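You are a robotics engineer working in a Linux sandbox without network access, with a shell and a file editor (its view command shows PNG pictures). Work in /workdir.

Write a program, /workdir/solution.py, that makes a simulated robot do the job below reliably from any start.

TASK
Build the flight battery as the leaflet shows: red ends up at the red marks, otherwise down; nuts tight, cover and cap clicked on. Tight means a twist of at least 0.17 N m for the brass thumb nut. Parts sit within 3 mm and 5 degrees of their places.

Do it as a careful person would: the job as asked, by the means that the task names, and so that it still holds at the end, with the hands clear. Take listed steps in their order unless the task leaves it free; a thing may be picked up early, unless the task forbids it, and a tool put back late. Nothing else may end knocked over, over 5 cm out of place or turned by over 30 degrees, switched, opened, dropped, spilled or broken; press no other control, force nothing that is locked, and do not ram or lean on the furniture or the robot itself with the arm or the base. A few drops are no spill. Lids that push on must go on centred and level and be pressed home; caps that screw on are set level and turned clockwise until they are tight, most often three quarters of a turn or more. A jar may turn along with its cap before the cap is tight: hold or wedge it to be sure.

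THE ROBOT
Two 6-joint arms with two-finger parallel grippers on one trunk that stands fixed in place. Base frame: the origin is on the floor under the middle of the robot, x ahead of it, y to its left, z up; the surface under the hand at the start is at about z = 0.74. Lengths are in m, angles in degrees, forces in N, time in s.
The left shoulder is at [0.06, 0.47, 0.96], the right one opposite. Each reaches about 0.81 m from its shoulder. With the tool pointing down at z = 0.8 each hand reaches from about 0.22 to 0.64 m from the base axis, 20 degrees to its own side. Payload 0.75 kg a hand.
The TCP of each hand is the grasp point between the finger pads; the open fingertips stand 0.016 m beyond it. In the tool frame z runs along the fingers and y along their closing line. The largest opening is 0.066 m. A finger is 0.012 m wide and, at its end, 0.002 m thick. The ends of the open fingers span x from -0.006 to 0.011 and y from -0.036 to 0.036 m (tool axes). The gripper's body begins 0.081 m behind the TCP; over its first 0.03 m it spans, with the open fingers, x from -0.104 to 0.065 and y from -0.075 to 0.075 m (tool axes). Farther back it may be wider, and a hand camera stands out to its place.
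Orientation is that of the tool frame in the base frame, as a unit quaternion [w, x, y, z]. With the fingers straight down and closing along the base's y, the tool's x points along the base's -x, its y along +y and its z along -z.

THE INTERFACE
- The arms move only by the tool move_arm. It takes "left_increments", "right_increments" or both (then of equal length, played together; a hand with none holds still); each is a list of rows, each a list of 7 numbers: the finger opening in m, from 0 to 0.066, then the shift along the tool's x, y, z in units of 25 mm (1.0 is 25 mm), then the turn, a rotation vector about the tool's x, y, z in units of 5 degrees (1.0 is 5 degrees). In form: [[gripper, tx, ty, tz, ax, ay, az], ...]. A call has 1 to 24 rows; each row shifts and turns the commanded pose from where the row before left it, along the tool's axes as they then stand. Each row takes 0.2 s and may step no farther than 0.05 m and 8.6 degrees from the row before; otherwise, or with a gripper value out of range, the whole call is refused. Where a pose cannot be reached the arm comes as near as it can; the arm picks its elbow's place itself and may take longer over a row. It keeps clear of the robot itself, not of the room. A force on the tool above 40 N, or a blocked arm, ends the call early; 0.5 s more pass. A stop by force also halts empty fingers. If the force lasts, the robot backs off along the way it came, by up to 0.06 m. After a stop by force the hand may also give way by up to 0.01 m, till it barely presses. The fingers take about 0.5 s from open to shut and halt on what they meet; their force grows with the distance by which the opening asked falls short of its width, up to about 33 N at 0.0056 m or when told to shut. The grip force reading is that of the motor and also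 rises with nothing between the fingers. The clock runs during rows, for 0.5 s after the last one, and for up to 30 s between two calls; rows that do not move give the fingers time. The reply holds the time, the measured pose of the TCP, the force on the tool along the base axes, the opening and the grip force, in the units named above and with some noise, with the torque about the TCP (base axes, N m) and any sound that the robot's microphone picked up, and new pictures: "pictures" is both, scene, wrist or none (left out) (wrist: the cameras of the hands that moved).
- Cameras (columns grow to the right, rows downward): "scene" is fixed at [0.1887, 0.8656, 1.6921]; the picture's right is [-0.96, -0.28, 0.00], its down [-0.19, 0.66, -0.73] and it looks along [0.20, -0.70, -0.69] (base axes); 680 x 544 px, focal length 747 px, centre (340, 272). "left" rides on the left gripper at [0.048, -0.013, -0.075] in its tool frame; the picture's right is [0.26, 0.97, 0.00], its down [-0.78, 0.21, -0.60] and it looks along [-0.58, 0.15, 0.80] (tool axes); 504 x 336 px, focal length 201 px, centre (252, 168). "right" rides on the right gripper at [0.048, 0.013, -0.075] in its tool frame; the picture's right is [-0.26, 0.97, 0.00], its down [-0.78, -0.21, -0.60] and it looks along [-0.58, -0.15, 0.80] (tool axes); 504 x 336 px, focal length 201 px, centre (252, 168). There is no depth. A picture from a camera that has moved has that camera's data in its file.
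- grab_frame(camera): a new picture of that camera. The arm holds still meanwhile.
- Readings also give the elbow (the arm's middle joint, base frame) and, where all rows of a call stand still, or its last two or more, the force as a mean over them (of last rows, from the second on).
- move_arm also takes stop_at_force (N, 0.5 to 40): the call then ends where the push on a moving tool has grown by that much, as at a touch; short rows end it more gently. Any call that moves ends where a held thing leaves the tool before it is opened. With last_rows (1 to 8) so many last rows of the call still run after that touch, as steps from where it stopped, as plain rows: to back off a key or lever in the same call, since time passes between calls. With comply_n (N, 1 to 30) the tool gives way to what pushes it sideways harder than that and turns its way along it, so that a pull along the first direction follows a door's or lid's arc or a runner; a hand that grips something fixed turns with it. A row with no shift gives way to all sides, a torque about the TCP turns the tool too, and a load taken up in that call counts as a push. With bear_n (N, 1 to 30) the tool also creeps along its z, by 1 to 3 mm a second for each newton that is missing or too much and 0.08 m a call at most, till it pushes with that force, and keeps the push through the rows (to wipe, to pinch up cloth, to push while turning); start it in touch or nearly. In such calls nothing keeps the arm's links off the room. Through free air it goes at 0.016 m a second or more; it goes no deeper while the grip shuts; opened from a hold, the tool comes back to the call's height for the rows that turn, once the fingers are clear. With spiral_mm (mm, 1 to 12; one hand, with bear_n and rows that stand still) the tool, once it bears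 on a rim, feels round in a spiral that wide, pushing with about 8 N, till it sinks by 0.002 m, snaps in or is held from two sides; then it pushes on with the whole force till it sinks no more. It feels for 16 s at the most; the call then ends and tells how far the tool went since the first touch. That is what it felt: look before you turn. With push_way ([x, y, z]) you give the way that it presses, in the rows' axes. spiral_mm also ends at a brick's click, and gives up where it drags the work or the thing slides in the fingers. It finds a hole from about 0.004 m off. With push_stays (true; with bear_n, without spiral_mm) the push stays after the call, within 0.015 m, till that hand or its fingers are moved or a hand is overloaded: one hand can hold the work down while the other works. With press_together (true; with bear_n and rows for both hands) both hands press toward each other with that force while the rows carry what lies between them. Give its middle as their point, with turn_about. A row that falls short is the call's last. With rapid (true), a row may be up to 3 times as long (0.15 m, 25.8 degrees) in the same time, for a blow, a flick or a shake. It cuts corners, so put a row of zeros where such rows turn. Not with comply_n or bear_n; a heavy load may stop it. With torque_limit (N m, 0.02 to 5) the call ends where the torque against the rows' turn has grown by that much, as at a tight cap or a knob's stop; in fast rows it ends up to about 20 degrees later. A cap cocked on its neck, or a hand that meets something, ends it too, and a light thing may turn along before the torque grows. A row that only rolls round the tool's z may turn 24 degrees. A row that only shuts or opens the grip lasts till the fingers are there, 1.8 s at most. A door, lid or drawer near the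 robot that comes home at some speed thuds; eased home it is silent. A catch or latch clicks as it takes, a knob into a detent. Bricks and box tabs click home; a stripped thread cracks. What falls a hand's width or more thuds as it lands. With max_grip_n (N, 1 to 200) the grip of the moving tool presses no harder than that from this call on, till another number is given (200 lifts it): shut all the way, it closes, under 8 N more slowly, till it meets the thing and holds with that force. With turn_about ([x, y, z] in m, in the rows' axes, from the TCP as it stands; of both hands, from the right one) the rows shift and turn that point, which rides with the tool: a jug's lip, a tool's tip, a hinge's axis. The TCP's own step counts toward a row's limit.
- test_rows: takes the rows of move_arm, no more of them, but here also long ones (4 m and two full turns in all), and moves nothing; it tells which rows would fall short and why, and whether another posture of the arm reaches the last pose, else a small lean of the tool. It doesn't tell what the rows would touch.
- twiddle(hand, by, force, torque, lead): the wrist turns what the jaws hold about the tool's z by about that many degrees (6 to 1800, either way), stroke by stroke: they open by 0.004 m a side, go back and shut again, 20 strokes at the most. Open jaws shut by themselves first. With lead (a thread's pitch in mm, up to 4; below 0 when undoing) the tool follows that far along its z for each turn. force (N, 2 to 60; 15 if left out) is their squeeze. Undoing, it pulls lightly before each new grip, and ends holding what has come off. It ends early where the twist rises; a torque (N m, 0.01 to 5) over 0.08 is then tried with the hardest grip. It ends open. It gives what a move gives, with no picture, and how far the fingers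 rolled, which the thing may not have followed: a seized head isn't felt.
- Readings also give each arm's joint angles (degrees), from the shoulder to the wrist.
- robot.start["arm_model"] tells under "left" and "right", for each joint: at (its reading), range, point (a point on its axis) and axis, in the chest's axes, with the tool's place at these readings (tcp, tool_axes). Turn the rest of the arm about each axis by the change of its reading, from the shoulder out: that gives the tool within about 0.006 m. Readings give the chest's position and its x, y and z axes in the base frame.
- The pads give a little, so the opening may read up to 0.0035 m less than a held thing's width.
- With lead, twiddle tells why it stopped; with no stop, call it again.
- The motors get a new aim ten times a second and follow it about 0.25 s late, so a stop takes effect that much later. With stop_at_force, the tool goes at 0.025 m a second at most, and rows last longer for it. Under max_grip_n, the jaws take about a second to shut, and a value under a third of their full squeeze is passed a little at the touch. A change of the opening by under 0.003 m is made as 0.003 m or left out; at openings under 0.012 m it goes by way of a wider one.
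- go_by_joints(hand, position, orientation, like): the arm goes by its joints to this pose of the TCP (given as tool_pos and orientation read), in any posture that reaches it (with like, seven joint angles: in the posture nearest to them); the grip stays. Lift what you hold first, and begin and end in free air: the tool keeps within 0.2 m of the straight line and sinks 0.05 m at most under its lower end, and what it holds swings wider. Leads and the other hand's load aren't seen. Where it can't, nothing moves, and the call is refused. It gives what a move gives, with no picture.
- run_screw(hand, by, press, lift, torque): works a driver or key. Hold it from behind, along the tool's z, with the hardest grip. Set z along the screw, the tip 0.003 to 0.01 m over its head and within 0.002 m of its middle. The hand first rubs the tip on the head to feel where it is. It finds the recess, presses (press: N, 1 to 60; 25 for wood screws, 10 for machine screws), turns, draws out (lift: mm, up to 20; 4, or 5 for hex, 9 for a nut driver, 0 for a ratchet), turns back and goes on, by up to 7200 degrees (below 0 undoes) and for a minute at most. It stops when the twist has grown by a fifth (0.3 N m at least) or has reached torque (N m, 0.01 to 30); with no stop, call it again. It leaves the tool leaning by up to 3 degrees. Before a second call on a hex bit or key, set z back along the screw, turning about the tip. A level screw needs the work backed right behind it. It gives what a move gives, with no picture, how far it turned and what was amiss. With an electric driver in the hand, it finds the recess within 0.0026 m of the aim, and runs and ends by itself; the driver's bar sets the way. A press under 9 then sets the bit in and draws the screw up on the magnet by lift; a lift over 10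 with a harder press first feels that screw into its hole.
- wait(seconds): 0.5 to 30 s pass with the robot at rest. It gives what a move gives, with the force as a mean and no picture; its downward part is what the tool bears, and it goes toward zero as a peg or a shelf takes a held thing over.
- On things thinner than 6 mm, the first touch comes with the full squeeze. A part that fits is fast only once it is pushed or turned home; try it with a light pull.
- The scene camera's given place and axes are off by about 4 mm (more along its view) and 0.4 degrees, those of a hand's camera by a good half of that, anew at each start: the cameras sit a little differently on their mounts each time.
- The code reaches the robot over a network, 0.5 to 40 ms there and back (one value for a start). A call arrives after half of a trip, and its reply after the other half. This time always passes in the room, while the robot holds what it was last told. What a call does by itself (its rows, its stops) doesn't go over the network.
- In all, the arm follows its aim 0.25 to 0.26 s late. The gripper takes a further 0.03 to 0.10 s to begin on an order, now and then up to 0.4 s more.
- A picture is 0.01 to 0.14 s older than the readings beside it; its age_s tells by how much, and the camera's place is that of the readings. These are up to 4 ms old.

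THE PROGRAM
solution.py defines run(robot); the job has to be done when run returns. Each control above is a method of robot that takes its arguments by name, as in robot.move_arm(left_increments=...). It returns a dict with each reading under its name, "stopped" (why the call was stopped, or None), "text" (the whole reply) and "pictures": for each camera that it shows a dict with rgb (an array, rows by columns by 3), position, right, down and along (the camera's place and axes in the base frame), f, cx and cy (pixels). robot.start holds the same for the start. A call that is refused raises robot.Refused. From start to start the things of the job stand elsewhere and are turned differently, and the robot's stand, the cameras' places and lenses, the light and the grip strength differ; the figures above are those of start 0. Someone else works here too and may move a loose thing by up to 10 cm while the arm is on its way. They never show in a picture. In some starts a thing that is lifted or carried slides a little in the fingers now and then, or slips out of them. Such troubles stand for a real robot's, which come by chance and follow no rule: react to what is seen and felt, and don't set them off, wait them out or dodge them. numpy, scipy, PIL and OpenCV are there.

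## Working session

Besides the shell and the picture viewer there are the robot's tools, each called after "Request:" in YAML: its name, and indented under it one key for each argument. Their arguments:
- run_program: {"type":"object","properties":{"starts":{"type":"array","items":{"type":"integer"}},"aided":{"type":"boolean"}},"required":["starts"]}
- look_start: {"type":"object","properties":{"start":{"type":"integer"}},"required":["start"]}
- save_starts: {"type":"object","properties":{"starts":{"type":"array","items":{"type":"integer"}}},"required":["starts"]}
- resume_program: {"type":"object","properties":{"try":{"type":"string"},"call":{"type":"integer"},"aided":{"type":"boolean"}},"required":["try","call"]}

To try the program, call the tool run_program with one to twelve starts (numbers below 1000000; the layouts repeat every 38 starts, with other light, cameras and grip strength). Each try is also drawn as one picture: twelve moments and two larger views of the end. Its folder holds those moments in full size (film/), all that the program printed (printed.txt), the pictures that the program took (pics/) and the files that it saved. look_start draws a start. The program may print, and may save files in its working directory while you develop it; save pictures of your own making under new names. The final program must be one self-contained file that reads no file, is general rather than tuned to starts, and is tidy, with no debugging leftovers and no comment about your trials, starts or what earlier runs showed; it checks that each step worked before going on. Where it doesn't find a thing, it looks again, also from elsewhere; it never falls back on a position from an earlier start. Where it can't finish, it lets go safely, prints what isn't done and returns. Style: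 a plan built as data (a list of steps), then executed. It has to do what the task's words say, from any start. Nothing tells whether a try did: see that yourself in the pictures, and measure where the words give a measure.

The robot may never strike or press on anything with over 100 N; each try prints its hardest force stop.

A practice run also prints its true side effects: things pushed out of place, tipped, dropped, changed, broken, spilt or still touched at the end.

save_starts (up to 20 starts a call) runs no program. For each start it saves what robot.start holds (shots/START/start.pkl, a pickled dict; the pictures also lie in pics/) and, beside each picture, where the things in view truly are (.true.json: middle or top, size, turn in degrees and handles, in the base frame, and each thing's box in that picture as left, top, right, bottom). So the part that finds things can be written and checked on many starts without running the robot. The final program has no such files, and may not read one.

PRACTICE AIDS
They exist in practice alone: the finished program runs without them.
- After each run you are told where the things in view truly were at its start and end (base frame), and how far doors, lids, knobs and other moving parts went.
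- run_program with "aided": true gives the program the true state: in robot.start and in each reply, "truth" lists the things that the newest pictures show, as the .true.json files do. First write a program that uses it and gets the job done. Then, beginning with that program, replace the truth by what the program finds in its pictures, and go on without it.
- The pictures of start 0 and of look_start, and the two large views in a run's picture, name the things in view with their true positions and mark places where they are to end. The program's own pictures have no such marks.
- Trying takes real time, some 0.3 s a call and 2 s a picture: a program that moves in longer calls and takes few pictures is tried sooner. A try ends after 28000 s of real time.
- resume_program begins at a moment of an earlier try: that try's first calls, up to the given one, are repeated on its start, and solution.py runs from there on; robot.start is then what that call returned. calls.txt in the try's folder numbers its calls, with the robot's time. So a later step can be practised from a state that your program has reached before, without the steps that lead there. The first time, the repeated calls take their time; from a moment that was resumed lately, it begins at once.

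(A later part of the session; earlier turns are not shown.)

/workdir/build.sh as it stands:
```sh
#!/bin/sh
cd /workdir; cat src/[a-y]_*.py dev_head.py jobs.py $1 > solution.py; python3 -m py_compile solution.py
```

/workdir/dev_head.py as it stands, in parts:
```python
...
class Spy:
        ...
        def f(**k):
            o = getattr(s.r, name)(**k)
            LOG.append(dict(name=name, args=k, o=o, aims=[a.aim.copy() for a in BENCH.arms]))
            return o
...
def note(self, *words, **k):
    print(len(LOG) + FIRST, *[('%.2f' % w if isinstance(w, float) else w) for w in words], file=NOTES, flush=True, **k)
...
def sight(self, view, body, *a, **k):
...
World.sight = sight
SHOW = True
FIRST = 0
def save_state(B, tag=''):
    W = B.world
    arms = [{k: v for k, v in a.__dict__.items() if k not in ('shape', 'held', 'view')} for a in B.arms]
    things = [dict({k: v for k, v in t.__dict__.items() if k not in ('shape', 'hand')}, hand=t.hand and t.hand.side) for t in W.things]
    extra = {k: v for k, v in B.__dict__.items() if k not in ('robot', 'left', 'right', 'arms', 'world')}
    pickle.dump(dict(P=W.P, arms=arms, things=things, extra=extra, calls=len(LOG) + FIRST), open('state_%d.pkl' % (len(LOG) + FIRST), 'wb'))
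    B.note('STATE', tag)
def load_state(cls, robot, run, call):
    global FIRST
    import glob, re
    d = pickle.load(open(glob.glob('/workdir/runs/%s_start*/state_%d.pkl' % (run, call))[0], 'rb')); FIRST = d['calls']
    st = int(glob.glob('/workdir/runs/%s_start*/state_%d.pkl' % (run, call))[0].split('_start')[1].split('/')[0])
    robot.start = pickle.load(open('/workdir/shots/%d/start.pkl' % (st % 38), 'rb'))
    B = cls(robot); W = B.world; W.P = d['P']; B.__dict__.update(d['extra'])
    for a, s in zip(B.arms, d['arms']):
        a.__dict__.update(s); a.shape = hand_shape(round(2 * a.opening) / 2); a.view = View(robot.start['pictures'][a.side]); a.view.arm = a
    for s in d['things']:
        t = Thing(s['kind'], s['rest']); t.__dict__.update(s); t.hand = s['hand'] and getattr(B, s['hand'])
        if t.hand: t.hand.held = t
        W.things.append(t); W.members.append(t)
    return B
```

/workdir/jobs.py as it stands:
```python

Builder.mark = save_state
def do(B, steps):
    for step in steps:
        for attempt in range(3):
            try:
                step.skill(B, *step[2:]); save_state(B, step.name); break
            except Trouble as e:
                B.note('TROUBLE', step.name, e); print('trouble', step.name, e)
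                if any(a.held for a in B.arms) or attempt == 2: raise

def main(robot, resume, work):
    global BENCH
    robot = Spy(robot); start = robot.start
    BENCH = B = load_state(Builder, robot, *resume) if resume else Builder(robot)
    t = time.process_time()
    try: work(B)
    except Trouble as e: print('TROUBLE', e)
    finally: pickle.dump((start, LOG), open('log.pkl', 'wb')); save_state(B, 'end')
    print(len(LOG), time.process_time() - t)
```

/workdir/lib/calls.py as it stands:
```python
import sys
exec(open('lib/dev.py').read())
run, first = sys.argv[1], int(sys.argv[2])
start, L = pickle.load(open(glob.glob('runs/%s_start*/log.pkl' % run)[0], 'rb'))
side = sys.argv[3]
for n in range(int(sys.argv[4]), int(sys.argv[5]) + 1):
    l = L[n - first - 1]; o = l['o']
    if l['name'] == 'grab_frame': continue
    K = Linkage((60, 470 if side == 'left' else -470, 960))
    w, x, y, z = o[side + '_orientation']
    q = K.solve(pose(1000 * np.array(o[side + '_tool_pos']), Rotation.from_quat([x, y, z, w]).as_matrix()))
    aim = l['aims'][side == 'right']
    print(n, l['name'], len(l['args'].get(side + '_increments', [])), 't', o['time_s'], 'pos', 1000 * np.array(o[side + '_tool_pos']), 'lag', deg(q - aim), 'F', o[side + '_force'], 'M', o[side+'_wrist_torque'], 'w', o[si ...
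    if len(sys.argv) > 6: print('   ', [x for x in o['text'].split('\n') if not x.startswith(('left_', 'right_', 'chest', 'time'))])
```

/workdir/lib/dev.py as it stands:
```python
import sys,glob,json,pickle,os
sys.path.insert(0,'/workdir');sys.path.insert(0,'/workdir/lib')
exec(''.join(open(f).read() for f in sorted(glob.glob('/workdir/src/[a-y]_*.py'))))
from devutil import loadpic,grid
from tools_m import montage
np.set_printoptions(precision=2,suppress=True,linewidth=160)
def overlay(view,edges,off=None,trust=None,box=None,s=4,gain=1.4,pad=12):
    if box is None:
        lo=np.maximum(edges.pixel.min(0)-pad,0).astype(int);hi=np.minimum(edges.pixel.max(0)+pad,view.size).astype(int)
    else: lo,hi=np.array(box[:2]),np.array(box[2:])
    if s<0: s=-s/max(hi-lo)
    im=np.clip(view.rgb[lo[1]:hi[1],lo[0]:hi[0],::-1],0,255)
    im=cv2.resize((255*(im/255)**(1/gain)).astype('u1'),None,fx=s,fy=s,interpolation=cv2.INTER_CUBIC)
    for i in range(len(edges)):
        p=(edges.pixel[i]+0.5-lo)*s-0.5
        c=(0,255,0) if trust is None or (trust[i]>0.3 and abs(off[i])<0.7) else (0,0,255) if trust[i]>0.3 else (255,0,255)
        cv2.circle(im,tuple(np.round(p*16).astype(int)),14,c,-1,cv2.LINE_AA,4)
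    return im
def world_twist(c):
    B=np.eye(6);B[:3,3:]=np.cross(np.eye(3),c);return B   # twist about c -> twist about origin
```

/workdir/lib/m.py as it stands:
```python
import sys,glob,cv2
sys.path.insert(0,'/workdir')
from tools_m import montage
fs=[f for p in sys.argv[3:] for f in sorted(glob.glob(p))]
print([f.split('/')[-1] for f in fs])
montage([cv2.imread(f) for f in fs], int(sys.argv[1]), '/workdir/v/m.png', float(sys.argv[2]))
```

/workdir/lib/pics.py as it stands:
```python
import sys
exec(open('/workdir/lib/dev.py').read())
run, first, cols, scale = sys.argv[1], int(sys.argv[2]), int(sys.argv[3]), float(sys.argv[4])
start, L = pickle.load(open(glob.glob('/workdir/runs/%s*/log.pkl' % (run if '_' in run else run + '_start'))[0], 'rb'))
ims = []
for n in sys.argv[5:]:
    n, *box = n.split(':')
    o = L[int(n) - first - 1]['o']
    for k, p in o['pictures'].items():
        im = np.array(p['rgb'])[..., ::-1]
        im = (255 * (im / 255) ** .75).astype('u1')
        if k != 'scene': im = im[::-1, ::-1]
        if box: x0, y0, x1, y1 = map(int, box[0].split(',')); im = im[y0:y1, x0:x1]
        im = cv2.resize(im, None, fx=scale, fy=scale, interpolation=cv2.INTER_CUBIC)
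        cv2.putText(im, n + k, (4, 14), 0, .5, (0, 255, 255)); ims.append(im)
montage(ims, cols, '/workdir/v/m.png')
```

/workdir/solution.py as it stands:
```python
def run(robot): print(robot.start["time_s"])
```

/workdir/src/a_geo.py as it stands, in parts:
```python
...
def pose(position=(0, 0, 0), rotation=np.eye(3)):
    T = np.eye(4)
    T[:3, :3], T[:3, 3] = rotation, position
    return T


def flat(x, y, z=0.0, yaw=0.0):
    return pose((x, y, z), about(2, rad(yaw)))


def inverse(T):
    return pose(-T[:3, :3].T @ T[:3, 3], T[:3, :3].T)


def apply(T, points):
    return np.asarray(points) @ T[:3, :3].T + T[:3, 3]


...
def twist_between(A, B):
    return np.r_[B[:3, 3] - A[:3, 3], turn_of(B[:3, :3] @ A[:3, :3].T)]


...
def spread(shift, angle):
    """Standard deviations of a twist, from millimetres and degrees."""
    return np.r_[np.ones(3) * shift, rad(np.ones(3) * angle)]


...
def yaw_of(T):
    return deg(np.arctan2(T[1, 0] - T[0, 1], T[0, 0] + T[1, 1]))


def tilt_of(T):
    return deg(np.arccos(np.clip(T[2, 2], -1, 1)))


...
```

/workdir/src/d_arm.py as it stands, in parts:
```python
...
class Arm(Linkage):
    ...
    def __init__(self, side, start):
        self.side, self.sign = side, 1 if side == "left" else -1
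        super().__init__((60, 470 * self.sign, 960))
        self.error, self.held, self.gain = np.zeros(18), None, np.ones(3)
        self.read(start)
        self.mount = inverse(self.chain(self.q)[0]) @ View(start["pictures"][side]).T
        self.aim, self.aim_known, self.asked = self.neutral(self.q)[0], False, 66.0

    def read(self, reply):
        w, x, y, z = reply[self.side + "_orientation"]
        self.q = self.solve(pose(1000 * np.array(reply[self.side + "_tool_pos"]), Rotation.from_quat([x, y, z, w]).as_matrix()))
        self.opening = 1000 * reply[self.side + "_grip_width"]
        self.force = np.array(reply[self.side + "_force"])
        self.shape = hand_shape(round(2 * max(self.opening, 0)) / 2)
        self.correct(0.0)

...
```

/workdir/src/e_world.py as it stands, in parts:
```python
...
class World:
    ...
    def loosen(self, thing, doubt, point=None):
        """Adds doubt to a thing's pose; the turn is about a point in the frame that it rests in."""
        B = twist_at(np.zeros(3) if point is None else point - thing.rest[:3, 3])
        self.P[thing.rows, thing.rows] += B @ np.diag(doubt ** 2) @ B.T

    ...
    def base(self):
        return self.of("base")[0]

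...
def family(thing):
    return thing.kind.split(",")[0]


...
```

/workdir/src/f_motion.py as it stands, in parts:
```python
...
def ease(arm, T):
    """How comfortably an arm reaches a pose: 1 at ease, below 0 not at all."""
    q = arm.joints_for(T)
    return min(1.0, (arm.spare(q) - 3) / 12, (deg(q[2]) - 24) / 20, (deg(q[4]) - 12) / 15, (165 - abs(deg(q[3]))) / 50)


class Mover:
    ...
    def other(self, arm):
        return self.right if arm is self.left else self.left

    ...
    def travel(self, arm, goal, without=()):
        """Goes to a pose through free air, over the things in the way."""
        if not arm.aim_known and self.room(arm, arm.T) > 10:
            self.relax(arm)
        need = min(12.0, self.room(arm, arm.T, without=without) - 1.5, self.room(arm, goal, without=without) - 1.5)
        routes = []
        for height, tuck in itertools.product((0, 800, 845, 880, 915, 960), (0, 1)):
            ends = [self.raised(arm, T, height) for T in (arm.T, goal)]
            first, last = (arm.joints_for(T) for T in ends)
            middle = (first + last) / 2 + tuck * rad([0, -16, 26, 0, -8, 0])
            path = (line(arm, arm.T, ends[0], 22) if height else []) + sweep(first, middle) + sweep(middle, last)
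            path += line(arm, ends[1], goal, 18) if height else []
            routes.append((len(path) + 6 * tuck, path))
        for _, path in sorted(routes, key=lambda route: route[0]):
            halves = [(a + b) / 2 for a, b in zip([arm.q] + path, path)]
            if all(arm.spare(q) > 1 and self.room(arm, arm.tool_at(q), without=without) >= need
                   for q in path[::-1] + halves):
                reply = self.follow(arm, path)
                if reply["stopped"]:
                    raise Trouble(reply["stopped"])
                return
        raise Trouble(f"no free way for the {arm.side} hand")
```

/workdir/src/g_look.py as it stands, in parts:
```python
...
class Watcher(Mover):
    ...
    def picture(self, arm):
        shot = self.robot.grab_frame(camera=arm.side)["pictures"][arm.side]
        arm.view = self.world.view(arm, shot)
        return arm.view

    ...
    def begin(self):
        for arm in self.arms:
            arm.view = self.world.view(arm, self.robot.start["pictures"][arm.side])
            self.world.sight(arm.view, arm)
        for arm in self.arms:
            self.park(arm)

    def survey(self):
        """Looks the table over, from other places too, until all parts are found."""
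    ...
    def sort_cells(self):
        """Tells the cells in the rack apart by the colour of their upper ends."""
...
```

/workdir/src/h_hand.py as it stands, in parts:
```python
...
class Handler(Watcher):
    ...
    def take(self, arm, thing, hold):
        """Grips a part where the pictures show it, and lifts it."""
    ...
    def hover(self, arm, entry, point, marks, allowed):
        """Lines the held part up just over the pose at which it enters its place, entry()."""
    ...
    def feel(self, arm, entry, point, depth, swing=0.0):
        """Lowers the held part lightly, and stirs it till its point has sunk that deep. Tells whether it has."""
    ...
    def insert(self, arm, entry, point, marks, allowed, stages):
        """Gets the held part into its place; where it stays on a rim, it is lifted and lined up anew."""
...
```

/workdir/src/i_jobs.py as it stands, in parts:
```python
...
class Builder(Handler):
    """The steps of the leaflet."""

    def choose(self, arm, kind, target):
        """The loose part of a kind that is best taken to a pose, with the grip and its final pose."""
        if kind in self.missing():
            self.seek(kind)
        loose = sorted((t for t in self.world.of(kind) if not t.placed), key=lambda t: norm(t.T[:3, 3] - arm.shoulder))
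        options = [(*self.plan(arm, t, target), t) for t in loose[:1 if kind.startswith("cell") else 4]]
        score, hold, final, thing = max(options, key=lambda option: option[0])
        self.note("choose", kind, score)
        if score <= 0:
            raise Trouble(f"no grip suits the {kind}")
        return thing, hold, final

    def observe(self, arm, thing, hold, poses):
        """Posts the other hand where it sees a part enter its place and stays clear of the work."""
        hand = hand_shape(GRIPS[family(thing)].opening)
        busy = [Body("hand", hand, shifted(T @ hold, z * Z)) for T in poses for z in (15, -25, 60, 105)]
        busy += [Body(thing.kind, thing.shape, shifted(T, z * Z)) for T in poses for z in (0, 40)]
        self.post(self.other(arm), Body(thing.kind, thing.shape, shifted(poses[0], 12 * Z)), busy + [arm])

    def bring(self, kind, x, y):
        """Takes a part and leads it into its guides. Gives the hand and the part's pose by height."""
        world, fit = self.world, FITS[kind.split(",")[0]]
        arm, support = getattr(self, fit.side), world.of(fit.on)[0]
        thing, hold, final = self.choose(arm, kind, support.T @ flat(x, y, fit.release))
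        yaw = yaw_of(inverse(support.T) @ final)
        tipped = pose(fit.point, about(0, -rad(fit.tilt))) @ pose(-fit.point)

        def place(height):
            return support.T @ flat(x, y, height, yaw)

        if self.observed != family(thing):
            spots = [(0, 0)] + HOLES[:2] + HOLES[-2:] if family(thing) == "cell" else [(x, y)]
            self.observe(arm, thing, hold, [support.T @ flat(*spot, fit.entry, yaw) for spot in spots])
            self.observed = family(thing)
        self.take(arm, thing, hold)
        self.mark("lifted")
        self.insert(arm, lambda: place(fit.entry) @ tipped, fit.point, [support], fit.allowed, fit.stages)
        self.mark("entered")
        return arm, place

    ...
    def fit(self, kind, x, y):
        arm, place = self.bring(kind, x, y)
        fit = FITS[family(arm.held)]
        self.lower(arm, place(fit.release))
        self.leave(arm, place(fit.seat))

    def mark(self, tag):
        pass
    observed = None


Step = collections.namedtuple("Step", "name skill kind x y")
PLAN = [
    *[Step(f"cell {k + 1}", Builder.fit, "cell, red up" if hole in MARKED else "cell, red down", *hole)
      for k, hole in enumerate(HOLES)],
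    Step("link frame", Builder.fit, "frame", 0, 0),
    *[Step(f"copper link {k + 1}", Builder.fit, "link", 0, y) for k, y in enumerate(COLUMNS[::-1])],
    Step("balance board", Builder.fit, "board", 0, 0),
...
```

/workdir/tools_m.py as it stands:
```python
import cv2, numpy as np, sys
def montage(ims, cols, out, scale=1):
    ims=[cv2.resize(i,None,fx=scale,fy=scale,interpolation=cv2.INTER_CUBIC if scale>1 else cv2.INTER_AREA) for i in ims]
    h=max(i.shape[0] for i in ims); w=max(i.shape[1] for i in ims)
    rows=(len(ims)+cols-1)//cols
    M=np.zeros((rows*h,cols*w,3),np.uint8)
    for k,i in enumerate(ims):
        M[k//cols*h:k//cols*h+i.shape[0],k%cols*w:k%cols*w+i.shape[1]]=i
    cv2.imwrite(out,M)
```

Request:
resume_program:
  try: "023_start0"
  call: 314

```text
start 0: the program ran to its end; ended at 433 s after 0 calls; force stops 0; side effects: none; picture: runs/028_start0/film.png
truly, at the start (base frame, m): round cell middle [0.47, 0.285, 0.781], turned 112.0 degrees; round cell middle [0.517, 0.304, 0.781], turned 112.0 degrees; round cell middle [0.489, 0.239, 0.781], turned 112.0 degrees; round cell middle [0.536, 0.257, 0.781], turned 112.0 degrees; round cell middle [0.508, 0.192, 0.781], turned 112.0 degrees; round cell middle [0.554, 0.211, 0.781], turned 112.0 degrees; round cell middle [0.527, 0.146, 0.781], turned 112.0 degrees; round cell middle [0.573, 0.165, 0.781], turned 112.0 degrees; link frame middle [0.654, 0.259, 0.748], turned -97.0 degrees; copper link middle [0.441, -0.114, 0.746], turned -103.0 degrees; copper link middle [0.456, -0.213, 0.746], turned -78.0 degrees; copper link middle [0.357, -0.18, 0.746], turned -128.0 degrees; copper link middle [0.404, -0.354, 0.746], turned -99.0 degrees; balance board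 middle [0.557, -0.256, 0.756], turned -85.0 degrees; brass thumb nut middle [0.487, -0.383, 0.747], turned -71.0 degrees; brass thumb nut middle [0.612, -0.416, 0.747], turned -109.0 degrees
truly, at the end (base frame, m): round cell middle [0.563, -0.042, 0.786], turned -174.0 degrees; round cell middle [0.564, -0.068, 0.786], turned 147.0 degrees; round cell middle [0.588, -0.018, 0.786], turned -173.0 degrees; round cell middle [0.588, -0.044, 0.786], turned 42.0 degrees; round cell middle [0.563, -0.018, 0.786], turned 162.0 degrees; round cell middle [0.563, 0.007, 0.786], turned -162.0 degrees; round cell middle [0.588, 0.007, 0.786], turned 149.0 degrees; link frame middle [0.576, -0.03, 0.829], turned -90.0 degrees; copper link middle [0.575, 0.008, 0.835], turned -73.0 degrees; copper link middle [0.357, -0.18, 0.746], turned -128.0 degrees; copper link middle [0.404, -0.354, 0.746], turned -99.0 degrees; balance board middle [0.557, -0.256, 0.756], turned -85.0 degrees; brass thumb nut middle [0.487, -0.383, 0.747], turned -71.0 degrees; brass thumb nut middle [0.612, -0.416, 0.747], turned -109.0 degrees; battery cover middle [0.659, -0.237, 0.78], turned -89.0 degrees; battery base middle [0.576, -0.031, 0.799], turned -90.0 degrees
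432.8
```

```bash
cd /workdir; sed -n '312,318p' runs/023_start0/calls.txt runs/024_start0/calls.txt; python3 lib/calls.py 023 288 right 309 318 | cut -c1-150; python3 - <<'E'
import pickle,numpy as np
np.set_printoptions(precision=2,suppress=True,linewidth=200)
for run,first in (('023',288),('024',314)):
    s,L=pickle.load(open(f'/workdir/runs/{run}_start0/log.pkl','rb'))
    print(np.array(L[316-first-1]['args']['right_increments'])[:7])
E
```

```text
312 432.9 s move_arm
313 432.9 s grab_frame
314 433.0 s grab_frame
315 434.1 s move_arm
316 438.6 s move_arm
317 442.9 s move_arm
318 442.9 s grab_frame
309 move_arm 3 t 427.9 pos [574.8   3.2 861.4] lag [ 0.05  0.9   0.41 -0.95  0.25  1.06] F [-6.7, -4.0, 1.3] M [-0.04, 0.06, 0.01] w 0.0232 None 
310 move_arm 7 t 429.9 pos [572.3   2.3 845.2] lag [-0.01  0.55  0.71 -0.05  0.05  0.1 ] F [-6.1, -4.5, 3.5] M [-0.12, 0.11, 0.07] w 0.0232 None 
311 move_arm 2 t 431.0 pos [570.9   1.9 842.2] lag [ 0.05  0.73  0.71 -0.37  0.32  0.25] F [-14.5, -9.3, 2.0] M [0.08, -0.09, -0.03] w 0.0332 None 
312 move_arm 7 t 432.9 pos [571.2   0.1 871.4] lag [ 0.02  2.22  1.4  -0.28 -0.31 -0.13] F [2.9, 2.5, -5.0] M [0.13, -0.1, 0.04] w 0.0332 None 
315 move_arm 2 t 434.1 pos [570.9   0.3 872.1] lag [ 0.02  2.16  1.42 -0.16 -0.24 -0.15] F [3.0, 3.4, -4.0] M [-0.04, -0.12, -0.11] w 0.0372 None 
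316 move_arm 19 t 438.6 pos [ 539.6 -214.4  885.1] lag [ 13.91  10.09 -41.49 -40.56  11.03  53.02] F [10.8, 3.4, -2.9] M [-0.02, 0.13, 0.03] w 0.0372 
317 move_arm 19 t 442.9 pos [ 409.1 -352.8  796.8] lag [-0.17  0.35 -0.03 -0.58  0.16  0.49] F [2.5, 0.6, 3.7] M [0.13, 0.07, 0.02] w 0.0372 None 
[[ 0.04  0.    0.    0.    0.    0.    0.  ]
 [ 0.04  0.43 -0.34 -0.31  0.09  0.11  0.06]
 [ 0.04  0.25 -0.24 -0.32  0.05  0.04  0.06]
 [ 0.04  0.27 -0.22 -0.32  0.05  0.04  0.06]
 [ 0.04  0.28 -0.21 -0.33  0.05  0.04  0.06]
 [ 0.04  0.29 -0.19 -0.33  0.05  0.04  0.07]
 [ 0.04  0.3  -0.18 -0.33  0.06  0.04  0.07]]
[[ 0.04  0.    0.    0.    0.    0.    0.  ]
 [ 0.04  0.43 -0.32 -0.28  0.06  0.11  0.07]
 [ 0.04  0.25 -0.24 -0.32  0.05  0.04  0.06]
 [ 0.04  0.27 -0.22 -0.32  0.05  0.04  0.06]
 [ 0.04  0.28 -0.21 -0.33  0.05  0.04  0.06]
 [ 0.04  0.29 -0.2  -0.33  0.06  0.04  0.07]
 [ 0.04  0.3  -0.18 -0.33  0.06  0.04  0.07]]
```

```bash
cd /workdir && python3 - <<'E'
s=open('src/i_jobs.py').read()
s=s.replace('''        if self.observed != family(thing):''','''        if self.other(arm).post != family(thing):''')
s=s.replace('''            self.observed = family(thing)\n''','''            self.other(arm).post = family(thing)\n''')
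s=s.replace("    observed = None\n","")
s=s.replace('''PLAN = [
''','''PLAN = [
    Step("finding the parts", Builder.prepare, None, 0, 0),
''')
s=s.replace('''    def choose(self''','''    def prepare(self, *_):
        self.begin()
        self.survey()
        self.sort_cells()

    def choose(self''')
open('src/i_jobs.py','w').write(s)
s=open('src/f_motion.py').read()
s=s.replace('''        if not arm.aim_known and self.room''','''        arm.post = None
        if not arm.aim_known and self.room''')
open('src/f_motion.py','w').write(s)
s=open('src/d_arm.py').read()
s=s.replace("self.error, self.held, self.gain = np.zeros(18), None, np.ones(3)","self.error, self.held, self.post, self.gain = np.zeros(18), None, None, np.ones(3)")
open('src/d_arm.py','w').write(s)
E
sed -i 's/^SHOW = True/SHOW = False/' dev_head.py
cat > ex.py <<'E'
def work(B):
    do(B, PLAN)
def run(robot): main(robot, None, work)
E
./build.sh ex.py
```

```text
(no output)
```

Request:
run_program:
  starts: [1,2,4]

```text
start 1: the program crashed; ended at 278 s after 201 calls; force stops 0; side effects: none; picture: runs/029_start1/film.png
truly, at the start (base frame, m): round cell middle [0.399, 0.282, 0.781], turned 128.0 degrees; round cell middle [0.438, 0.313, 0.781], turned 128.0 degrees; round cell middle [0.43, 0.243, 0.781], turned 128.0 degrees; round cell middle [0.469, 0.274, 0.781], turned 128.0 degrees; round cell middle [0.461, 0.203, 0.781], turned 128.0 degrees; round cell middle [0.5, 0.234, 0.781], turned 128.0 degrees; round cell middle [0.492, 0.164, 0.781], turned 128.0 degrees; round cell middle [0.531, 0.195, 0.781], turned 128.0 degrees; link frame middle [0.639, 0.231, 0.748], turned -79.0 degrees; copper link middle [0.476, -0.161, 0.746], turned -74.0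 degrees; copper link middle [0.364, -0.182, 0.746], turned -118.0 degrees; copper link middle [0.452, -0.233, 0.746], turned -65.0 degrees; copper link middle [0.397, -0.318, 0.746], turned -87.0 degrees; balance board middle [0.551, -0.258, 0.756], turned -92.0 degrees; brass thumb nut middle [0.738, -0.355, 0.747], turned -52.0 degrees; battery cover middle [0.632, -0.241, 0.78], turned -91.0 degrees
truly, at the end (base frame, m): round cell middle [0.563, -0.068, 0.786], turned -124.0 degrees; round cell middle [0.588, -0.068, 0.786], turned -140.0 degrees; round cell middle [0.587, -0.043, 0.786], turned -114.0 degrees; round cell middle [0.563, -0.043, 0.786], turned -139.0 degrees; round cell middle [0.563, -0.018, 0.786], turned 6.0 degrees; round cell middle [0.588, 0.007, 0.786], turned -148.0 degrees; round cell middle [0.588, -0.018, 0.786], turned 66.0 degrees; round cell middle [0.531, 0.195, 0.781], turned 128.0 degrees; link frame middle [0.639, 0.231, 0.748], turned -79.0 degrees; copper link middle [0.476, -0.161, 0.746], turned -74.0 degrees; copper link middle [0.364, -0.182, 0.746], turned -118.0 degrees; copper link middle [0.452, -0.233, 0.746], turned -65.0 degrees; copper link middle [0.397, -0.318, 0.746], turned -87.0 degrees; balance board middle [0.551, -0.258, 0.756], turned -92.0 degrees; brass thumb nut middle [0.542, -0.418, 0.747], turned -93.0 degrees; battery cover middle [0.632, -0.241, 0.78], turned -91.0 degrees
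Traceback (most recent call last):
  File "solution.py", line 1526, in run
    def run(robot): main(robot, None, work)
                    ~~~~^^^^^^^^^^^^^^^^^^^
  File "solution.py", line 1520, in main
    try: work(B)
         ~~~~^^^
  File "solution.py", line 1525, in work
    do(B, PLAN)
    ~~^^^^^^^^^
  File "solution.py", line 1510, in do
    step.skill(B, *step[2:]); save_state(B, step.name); break
    ~~~~~~~~~~^^^^^^^^^^^^^^
  File "solution.py", line 1429, in fit
    arm, place = self.bring(kind, x, y)
                 ~~~~~~~~~~^^^^^^^^^^^^
  File "solution.py", line 1399, in bring
    thing, hold, final = self.choose(arm, kind, support.T @ flat(x, y, fit.release))
                         ~~~~~~~~~~~^^^^^^^^^^^^^^^^^^^^^^^^^^^^^^^^^^^^^^^^^^^^^^^^
  File "solution.py", line 1382, in choose
    score, hold, final, thing = max(options, key=lambda option: option[0])
                                ~~~^^^^^^^^^^^^^^^^^^^^^^^^^^^^^^^^^^^^^^^
ValueError: max() iterable argument is empty

start 2: the program ran to its end; ended at 550 s after 400 calls; force stops 0; side effects: none; picture: runs/029_start2/film.png
truly, at the start (base frame, m): round cell middle [0.403, 0.189, 0.781], turned 65.0 degrees; round cell middle [0.449, 0.168, 0.781], turned 65.0 degrees; round cell middle [0.382, 0.144, 0.781], turned 65.0 degrees; round cell middle [0.428, 0.123, 0.781], turned 65.0 degrees; round cell middle [0.361, 0.098, 0.781], turned 65.0 degrees; round cell middle [0.407, 0.077, 0.781], turned 65.0 degrees; round cell middle [0.34, 0.053, 0.781], turned 65.0 degrees; round cell middle [0.386, 0.032, 0.781], turned 65.0 degrees; link frame middle [0.559, 0.229, 0.748], turned -72.0 degrees; copper link middle [0.407, -0.064, 0.746], turned -61.0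 degrees; copper link middle [0.457, -0.132, 0.746], turned -71.0 degrees; copper link middle [0.431, -0.231, 0.746], turned -69.0 degrees; copper link middle [0.467, -0.279, 0.746], turned -74.0 degrees; balance board middle [0.559, -0.25, 0.756], turned -94.0 degrees; brass thumb nut middle [0.474, -0.384, 0.747], turned -99.0 degrees; brass thumb nut middle [0.541, -0.4, 0.747], turned -98.0 degrees
truly, at the end (base frame, m): round cell middle [0.563, -0.043, 0.786], turned 146.0 degrees; round cell middle [0.563, -0.068, 0.786], turned 144.0 degrees; round cell middle [0.562, 0.008, 0.786], turned -177.0 degrees; round cell middle [0.562, -0.018, 0.786], turned 149.0 degrees; link frame middle [0.575, -0.031, 0.829], turned -91.0 degrees; copper link middle [0.574, -0.068, 0.83], turned -90.0 degrees; copper link middle [0.575, -0.044, 0.83], turned -91.0 degrees; copper link middle [0.575, 0.006, 0.83], turned -92.0 degrees; copper link middle [0.574, -0.019, 0.83], turned -91.0 degrees; balance board middle [0.574, -0.03, 0.854], turned -90.0 degrees; brass thumb nut middle [0.474, -0.384, 0.747], turned -99.0 degrees; brass thumb nut middle [0.541, -0.4, 0.747], turned -98.0 degrees; battery cover middle [0.645, -0.236, 0.78], turned -83.0 degrees; connector cap middle [0.742, -0.385, 0.747], turned -97.0 degrees; battery base middle [0.575, -0.03, 0.799], turned -90.0 degrees; battery leaflet middle [0.807, -0.017, 0.873], turned -90.0 degrees
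400 27.944366277

start 4: the program ran to its end; ended at 578 s after 424 calls; force stops 0; side effects: none; picture: runs/029_start4/film.png
truly, at the start (base frame, m): round cell middle [0.424, 0.241, 0.781], turned 61.0 degrees; round cell middle [0.468, 0.217, 0.781], turned 61.0 degrees; round cell middle [0.4, 0.197, 0.781], turned 61.0 degrees; round cell middle [0.444, 0.173, 0.781], turned 61.0 degrees; round cell middle [0.376, 0.153, 0.781], turned 61.0 degrees; round cell middle [0.42, 0.13, 0.781], turned 61.0 degrees; round cell middle [0.352, 0.11, 0.781], turned 61.0 degrees; round cell middle [0.396, 0.086, 0.781], turned 61.0 degrees; link frame middle [0.635, 0.26, 0.748], turned -91.0 degrees; copper link middle [0.425, -0.078, 0.746], turned -95.0 degrees; copper link middle [0.384, -0.121, 0.746], turned -61.0 degrees; copper link middle [0.455, -0.222, 0.746], turned -103.0 degrees; copper link middle [0.381, -0.33, 0.746], turned -59.0 degrees; balance board middle [0.548, -0.242, 0.756], turned -91.0 degrees; brass thumb nut middle [0.467, -0.383, 0.747], turned -100.0 degrees; brass thumb nut middle [0.616, -0.375, 0.747], turned -90.0 degrees
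truly, at the end (base frame, m): round cell middle [0.562, -0.067, 0.786], turned 150.0 degrees; round cell middle [0.563, 0.008, 0.786], turned -176.0 degrees; round cell middle [0.563, -0.017, 0.786], turned 146.0 degrees; round cell middle [0.562, -0.043, 0.786], turned -31.0 degrees; link frame middle [0.575, -0.031, 0.829], turned -91.0 degrees; copper link middle [0.574, -0.068, 0.83], turned -90.0 degrees; copper link middle [0.576, -0.019, 0.833], turned -91.0 degrees; copper link middle [0.573, -0.044, 0.833], turned -90.0 degrees; copper link middle [0.575, 0.008, 0.83], turned -91.0 degrees; balance board middle [0.575, -0.032, 0.857], turned -91.0 degrees; brass thumb nut middle [0.467, -0.383, 0.747], turned -100.0 degrees; brass thumb nut middle [0.616, -0.375, 0.747], turned -90.0 degrees; battery cover middle [0.649, -0.242, 0.78], turned -98.0 degrees; connector cap middle [0.695, -0.385, 0.747], turned -108.0 degrees; battery base middle [0.575, -0.03, 0.799], turned -90.0 degrees; battery leaflet middle [0.806, -0.027, 0.873], turned -90.0 degrees
424 27.324734951
```

```bash
cd /workdir && head -12 runs/029_start1/notes.txt | cut -c1-200; grep -E 'choose|STATE cell' runs/029_start1/notes.txt | tr '\n' ';'; echo; sed -n '/STATE link frame/,$p' runs/029_start4/notes.txt | grep -vE 'settle|at grip|seen|STATE (lif|ent)' | cut -c1-200; grep -c feel runs/029_start*/notes.txt;  grep -c 'feel end' runs/029_start*/notes.txt; grep -h STATE runs/029_start2/notes.txt | tail -4
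```

```text
23 cell, red up 0.95 True 0.99
23 cell, red down 0.00 True 0.92
23 cell, red down 0.00 True 0.67
23 cell, red down 0.00 True 0.80
23 cell, red down 0.00 True 0.74
23 cell, red up 0.96 True 0.89
23 cell, red down 0.00 None None
23 cell, red up 0.96 True 0.89
23 STATE finding the parts
23 choose cell, red up 0.27
23 post [ 544.95 -132.49  912.21] [ 517.4  -219.96  916.71] 0.83
27 seen 0.90 [435.99 315.9  746.06]
23 choose cell, red up 0.27;48 STATE cell 1;48 choose cell, red down 0.62;73 STATE cell 2;73 choose cell, red down 0.54;97 STATE cell 3;97 choose cell, red up 0.89;123 STATE cell 4;123 choose cell, red up 0.81;149 STATE cell 5;149 choose cell, red down 1.07;173 STATE cell 6;173 choose cell, red down 1.00;201 STATE cell 7;
278 STATE link frame
278 choose link 0.57
279 post [563.2   63.27 909.05] [538.7  145.48 912.03] 0.88
291 shut 23.40 [ 0.26  0.02 -0.6  -0.01  0.01  0.  ]
296 watch right frame False 0.41 30.15; 296 watch right link True 0.86 0.18; 296 watch left frame False 0.85 64.95; 296 watch left link True 0.77 2.06; 296 
299 watch right frame False 0.23 32.69; 299 watch right link True 0.86 0.38; 299 watch left frame True 0.69 33.00; 299 watch left link True 0.86 0.49; 299 
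304 feel [-0.27 -0.2  -2.54] [0.04 0.43 0.12]
305 feel [-1.67  1.1  -4.1 ] [ 0.1   0.51 -0.11]
308 seated link True 1.00 [-0.49 -0.14 -0.25] [-1.13  0.58  0.32]
309 seated link True 0.97 [-0.72  0.61  0.47] [-1.62  1.23 -0.74]
309 STATE copper link 1
309 choose link 0.56
319 shut 23.40 [ 0.75 -0.32  0.26  0.   -0.    0.  ]
324 watch right frame True 0.79 40.73; 324 watch right link True 0.76 0.77; 324 watch left frame True 0.85 18.95; 324 watch left link True 0.82 0.56; 324 
327 watch right frame True 0.70 1.98; 327 watch right link True 0.90 1.90; 327 watch left frame True 0.85 5.22; 327 watch left link True 0.91 1.01; 327 
329 feel [ 1.08  0.87 -4.73] [ 0.38 -0.54 -0.66]
332 seated link False 0.58 [0. 0. 0.] [0. 0. 0.]
333 seated link False 0.44 [0. 0. 0.] [0. 0. 0.]
333 STATE copper link 2
333 choose link 0.34
343 shut 23.40 [-0.79  0.48 -0.49  0.    0.    0.  ]
348 watch right frame False 0.27 16.02; 348 watch right link True 0.79 1.02; 348 watch left frame False 0.31 10.93; 348 watch left link True 0.69 0.29; 348 
351 watch right frame False 0.25 13.16; 351 watch right link True 0.73 0.46; 351 watch left frame False 0.30 10.33; 351 watch left link True 0.66 0.18; 351 
352 feel [-1.97 -0.23 -6.51] [-0.41  0.4  -0.18]
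355 seated link False 0.38 [0. 0. 0.] [0. 0. 0.]
356 seated link False 0.54 [0. 0. 0.] [0. 0. 0.]
356 STATE copper link 3
356 choose link 0.59
365 shut 23.40 [-0.39 -0.22 -0.75  0.    0.   -0.  ]
370 watch right frame False 0.23 9.45; 370 watch right link True 0.74 0.50; 370 watch left frame False 0.30 6.71; 370 watch left link True 0.68 0.21; 370 
373 watch right frame False 0.18 7.04; 373 watch right link True 0.74 0.28; 373 watch left frame False 0.31 6.25; 373 watch left link False 0.56 0.26; 373 
375 feel [-0.79 -0.45 -4.94] [-0.1   0.2   0.15]
378 seated link False 0.20 [0. 0. 0.] [0. 0. 0.]
379 seated link False 0.35 [0. 0. 0.] [0. 0. 0.]
379 STATE copper link 4
379 choose board 1.10
379 post [530.69  41.05 955.46] [482.29 111.95 958.45] 0.87
390 shut 17.80 [-0.99 -0.84 -1.76 -0.   -0.   -0.  ]
395 watch right base True 0.73 0.44; 395 watch right board True 0.72 0.06; 395 watch left base None None 0.00; 395 watch left board True 0.71 1.04; 395 
398 watch right base True 0.75 0.22; 398 watch right board True 0.74 0.08; 398 watch left base None None 0.00; 398 watch left board True 0.70 1.07; 398 
400 feel [ 0.27 -0.23  1.67] [ 0.39 -0.74  0.16]
401 feel [-0.05 -1.04 -2.37] [ 0.05 -0.35  0.09]
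402 feel [-0.97 -0.17 -5.22] [ 0.22 -0.04  0.36]
403 feel [ 0.65 -0.69 -7.65] [ 0.08 -0.04 -0.09]
404 feel [ 0.09 -0.42 -8.91] [ 0.31  0.09 -0.12]
405 feel end [ 0.88 -1.18 -9.  ] [ 0.46  0.54 -0.58]
408 watch right base True 0.72 0.78; 408 watch right board True 0.68 2.86; 408 watch left base None None 0.00; 408 watch left board True 0.75 2.28; 408 
411 watch right base True 0.81 1.69; 411 watch right board True 0.70 0.45; 411 watch left base None None 0.00; 411 watch left board True 0.72 1.10; 411 
416 feel [ 0.4   0.2  -2.13] [ 0.07 -0.47 -0.53]
417 feel [ 0.32 -0.34 -8.46] [-0.43 -0.07 -0.47]
418 feel [ 1.16  0.1  -9.1 ] [-0.21 -0.04 -0.79]
419 lower [-0.09 -0.47  2.99] [ 0.23 -0.41  0.01]
420 lower [ 0.2  -0.37  2.8 ] [ 0.43 -0.39 -0.22]
423 seated board True 0.87 [-0.27 -0.56  3.1 ] [ 1.76  2.4  -0.33]
424 seated board True 0.81 [-0.24 -0.61  3.01] [ 1.85  2.44 -0.53]
424 STATE balance board
424 STATE end
runs/029_start1/notes.txt:7
runs/029_start2/notes.txt:28
runs/029_start4/notes.txt:29
runs/029_start1/notes.txt:0
runs/029_start2/notes.txt:2
runs/029_start4/notes.txt:1
386 STATE lifted
395 STATE entered
400 STATE balance board
400 STATE end
```

```bash
cd /workdir && sed -n '/STATE cell 8/,/STATE link frame/p' runs/029_start4/notes.txt | grep -vE 'settle|at grip|seen|STATE (lif|ent)' | cut -c1-200;  sed -n '/STATE cell 8/,$p' runs/029_start2/notes.txt | grep -E 'feel|lower|seated|STATE [lcb][io]' | cut -c1-200; python3 lib/pics.py 029_start4 0 3 1.7 277:120,130,380,310 278:120,130,380,310 295:120,130,380,310 296:120,130,380,310 332:120,130,380,310 333:120,130,380,310 356:120,130,380,310 378:120,130,380,310 379:120,130,380,310
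```

```text
247 STATE cell 8
247 choose frame 1.13
247 post [ 548.47 -140.02  912.04] [ 520.02 -224.61  918.53] 1.00
260 shut 14.70 [-0.05  0.02  1.32 -0.    0.    0.  ]
264 watch left base True 0.60 0.75; 264 watch left frame True 0.78 0.05; 264 watch right base True 0.79 0.15; 264 watch right frame True 0.77 0.24; 264 
267 watch left base True 0.63 4.49; 267 watch left frame True 0.76 0.01; 267 watch right base True 0.79 0.13; 267 watch right frame True 0.85 0.45; 267 
268 feel [ 0.41  1.07 -1.71] [ 0.06 -0.17 -0.05]
269 feel [-0.76  0.34 -6.62] [-0.34  0.42  0.  ]
270 feel [-1.12  0.72 -9.17] [ 0.01  0.73 -0.23]
271 feel [ -1.21   0.74 -12.84] [ 0.55  0.44 -0.63]
272 lower [-1.19 -0.14 11.6 ] [-0.1   0.18 -0.31]
273 lower [-0.6   0.13  4.67] [-0.02  0.18 -0.11]
274 lower [ 0.01 -0.13  4.14] [-0.24  0.04 -0.01]
277 seated frame False 0.31 [0. 0. 0.] [0. 0. 0.]
278 seated frame False 0.29 [0. 0. 0.] [0. 0. 0.]
278 STATE link frame
263 STATE lifted
274 feel [ 1.33 -1.38 -2.5 ] [-0.09  0.07  0.08]
275 feel [ -0.36   0.43 -15.5 ] [0.5  0.76 0.18]
276 lower [ 0.92 -0.42  5.78] [ 0.32 -0.01 -0.09]
277 lower [ 1.22 -0.42 -1.16] [ 0.   -0.32 -0.25]
280 seated frame True 0.71 [ 0.19 -0.39 -0.13] [-0.08  0.23 -0.94]
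281 seated frame True 0.84 [ 0.38 -0.38 -0.11] [-0.1   0.14 -0.7 ]
281 STATE link frame
293 STATE lifted
301 feel [-0.48 -0.12  0.19] [ 0.2   0.11 -0.35]
302 feel [-1.53  0.28 -5.04] [-0.36  0.32 -0.4 ]
305 seated link True 0.86 [-0.56 -0.29 -0.81] [-0.01 -0.24  0.16]
306 seated link True 0.95 [-1.14  0.1  -0.52] [ 0.17 -0.09 -0.18]
306 STATE copper link 1
318 STATE lifted
326 feel [-0.61 -0.23 -4.43] [-0.14  0.17  0.05]
329 seated link True 0.98 [-0.53 -0.31 -0.26] [-0.12 -0.09  0.15]
330 seated link True 0.93 [-0.66 -0.26 -0.33] [ 0.24 -0.2  -0.04]
330 STATE copper link 2
342 STATE lifted
349 feel [ 0.77  0.81 -0.  ] [ 0.58 -0.11 -0.28]
350 feel [ 0.64 -1.29 -5.43] [ 0.21  0.21 -0.13]
353 seated link True 0.94 [-0.2  -0.21  0.91] [-0.07  0.01  0.19]
354 seated link True 0.84 [ 0.17 -1.18 -0.11] [ 0.56 -0.08 -0.34]
354 STATE copper link 3
364 STATE lifted
371 feel [-0.02  0.41 -4.76] [-0.04 -0.14  0.28]
374 seated link True 1.00 [-0.05 -0.01 -0.45] [-0.23  0.23  0.11]
375 seated link True 0.94 [-0.12  0.15 -0.37] [ 0.17 -0.2   0.15]
375 STATE copper link 4
386 STATE lifted
394 feel [-0.85 -0.85 -7.7 ] [-0.4   0.41 -0.1 ]
395 feel [ -1.2   -0.83 -10.8 ] [-0.27  0.35  0.12]
396 lower [-0.48 -0.45  0.56] [ 0.14 -0.27 -0.02]
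399 seated board True 0.79 [-0.3  -0.33  0.28] [-0.02  0.09 -0.01]
400 seated board True 0.79 [-0.39 -0.13  0.45] [0.17 0.15 0.07]
```

View /workdir/v/m.png

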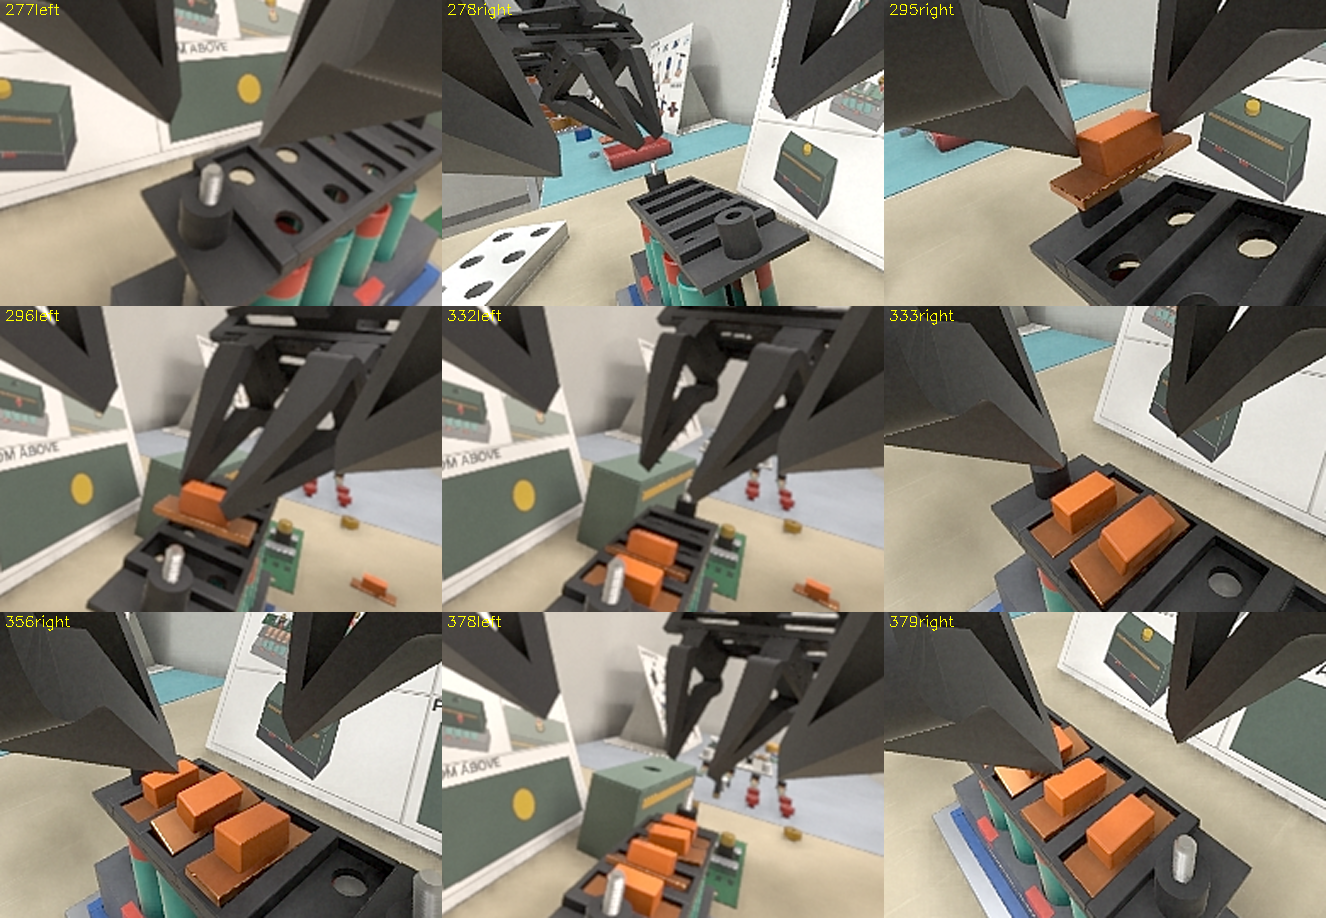

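```bash
cd /workdir && python3 - <<'E'
s=open('dev_head.py').read()
a=s.index("    d = pickle.load(open(glob"); b=s.index("    robot.start = pickle")
s=s[:a]+'''    f = glob.glob('/workdir/runs/%s*/state_%d.pkl' % (run if '_' in run else run + '_start', call))[0]
    d = pickle.load(open(f, 'rb')); FIRST = d['calls']; st = int(f.split('_start')[1].split('/')[0])
'''+s[b:]
s=s.replace("robot.start = pickle.load(open('/workdir/shots/%d/start.pkl' % (st % 38), 'rb'))","now, robot.start = getattr(robot, 'start', None), pickle.load(open('/workdir/shots/0/start.pkl', 'rb'))")
s=s.replace("    return B","    if now and 'left_tool_pos' in now:\n        for a in B.arms: a.read(now)\n    return B")
open('dev_head.py','w').write(s)
s=open('lib/calls.py').read()
s=s.replace("glob.glob('runs/%s_start*/log.pkl' % run)","glob.glob('runs/%s*/log.pkl' % (run if '_' in run else run + '_start'))")
open('lib/calls.py','w').write(s)
E
cat > ex.py <<'E'
def look(B, arm, nut, tag):
    W = B.world
    W.loosen(nut, spread((.5, .5, 1.5), 1.5))
    out = []
    for eye in B.arms:
        v = B.picture(eye)
        for m in (W.base, W.of('board')[0]): W.sight(v, m)
        out += [W.sight(v, nut), v.share]
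    B.note(tag, *out, apply(inverse(W.base.T), nut.T[:3, 3]), deg(twist_between(W.base.T, nut.T)[3:]), arm.force)
def work(B):
    global SHOW
    SHOW = True
    W, arm = B.world, B.right
    nut, hold, final = B.choose(arm, 'nut', W.base.T @ flat(0, -63, 100))
    yaw = yaw_of(inverse(W.base.T) @ final)
    place = lambda z, a=0: W.base.T @ flat(0, -63, z, yaw + a)
    B.note('lean', 180 - tilt_of(hold), yaw_of(place(0) @ hold @ pose(rotation=DOWN)), [(a, round(ease(arm, place(100, a) @ hold), 2)) for a in range(-80, 81, 10)])
    B.observe(arm, nut, hold, [place(105, a) for a in (0, -45, 45)])
    B.take(arm, nut, hold)
    B.travel(arm, place(129) @ inverse(nut.rest))
    B.hover(arm, lambda: place(105), 0 * Z, [W.base, W.of('board')[0]], spread(0.8, (1, 1, 10)))
    save_state(B, 'hover')
    B.feel(arm, lambda: place(105), 0 * Z, 4)
    look(B, arm, nut, 'felt')
def run(robot): main(robot, ('029_start2', 400), work)
E
./build.sh ex.py
```

```text
(no output)
```

Request:
resume_program:
  try: "029_start2"
  call: 400

```text
start 2: the program ran to its end; ended at 567 s after 6 calls; force stops 0; side effects: none; picture: runs/030_start2/film.png
truly, at the start (base frame, m): round cell middle [0.403, 0.189, 0.781], turned 65.0 degrees; round cell middle [0.449, 0.168, 0.781], turned 65.0 degrees; round cell middle [0.382, 0.144, 0.781], turned 65.0 degrees; round cell middle [0.428, 0.123, 0.781], turned 65.0 degrees; round cell middle [0.361, 0.098, 0.781], turned 65.0 degrees; round cell middle [0.407, 0.077, 0.781], turned 65.0 degrees; round cell middle [0.34, 0.053, 0.781], turned 65.0 degrees; round cell middle [0.386, 0.032, 0.781], turned 65.0 degrees; link frame middle [0.559, 0.229, 0.748], turned -72.0 degrees; copper link middle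 [0.407, -0.064, 0.746], turned -61.0 degrees; copper link middle [0.457, -0.132, 0.746], turned -71.0 degrees; copper link middle [0.431, -0.231, 0.746], turned -69.0 degrees; copper link middle [0.467, -0.279, 0.746], turned -74.0 degrees; balance board middle [0.559, -0.25, 0.756], turned -94.0 degrees; brass thumb nut middle [0.474, -0.384, 0.747], turned -99.0 degrees; brass thumb nut middle [0.541, -0.4, 0.747], turned -98.0 degrees
truly, at the end (base frame, m): round cell middle [0.587, -0.068, 0.786], turned 146.0 degrees; round cell middle [0.563, -0.043, 0.786], turned 146.0 degrees; round cell middle [0.563, -0.068, 0.786], turned 144.0 degrees; round cell middle [0.562, 0.008, 0.786], turned -177.0 degrees; round cell middle [0.587, -0.043, 0.786], turned 138.0 degrees; round cell middle [0.562, -0.018, 0.786], turned 149.0 degrees; round cell middle [0.587, -0.018, 0.786], turned 15.0 degrees; round cell middle [0.588, 0.007, 0.786], turned 148.0 degrees; link frame middle [0.575, -0.031, 0.829], turned -91.0 degrees; copper link middle [0.574, -0.068, 0.83], turned -90.0 degrees; copper link middle [0.575, -0.044, 0.83], turned -91.0 degrees; balance board middle [0.574, -0.03, 0.854], turned -90.0 degrees; brass thumb nut middle [0.474, -0.384, 0.747], turned -99.0 degrees; brass thumb nut middle [0.541, -0.4, 0.747], turned -98.0 degrees; battery cover middle [0.645, -0.236, 0.78], turned -83.0 degrees; connector cap middle [0.742, -0.385, 0.747], turned -97.0 degrees
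TROUBLE the nut is not where it was
6 0.859774903
```

```bash
cd /workdir && cat runs/030_start2/notes.txt | cut -c1-320; python3 lib/m.py 4 0.8 'runs/030_start2/fit_*nut*'
```

```text
400 choose nut 1.19
400 lean 20.00 36.48 [(-80, np.float64(-0.87)), (-70, np.float64(-0.87)), (-60, np.float64(-0.87)), (-50, np.float64(-0.2)), (-40, np.float64(0.45)), (-30, np.float64(0.78)), (-20, np.float64(0.98)), (-10, 1.0), (0, 1.0), (10, 1.0), (20, np.float64(0.98)), (30, np.float64(0.78)), (40, np.float64(0.45)), (50, np.float64
400 post [553.15  72.13 947.59] [539.68 158.63 937.2 ] 0.85
406 gone nut 0.45 1.97
406 STATE end
['fit_0406_r_nut.jpg']
```

```bash
cd /workdir && python3 lib/pics.py 030 400 1 2.5 406:150,120,370,300; python3 - <<'E'
import cv2,sys
sys.path.insert(0,'/workdir')
from tools_m import montage
montage([cv2.imread('/workdir/v/m.png'),cv2.imread('/workdir/runs/030_start2/fit_0406_r_nut.jpg')],2,'/workdir/v/m.png')
E
```

```text
(no output)
```

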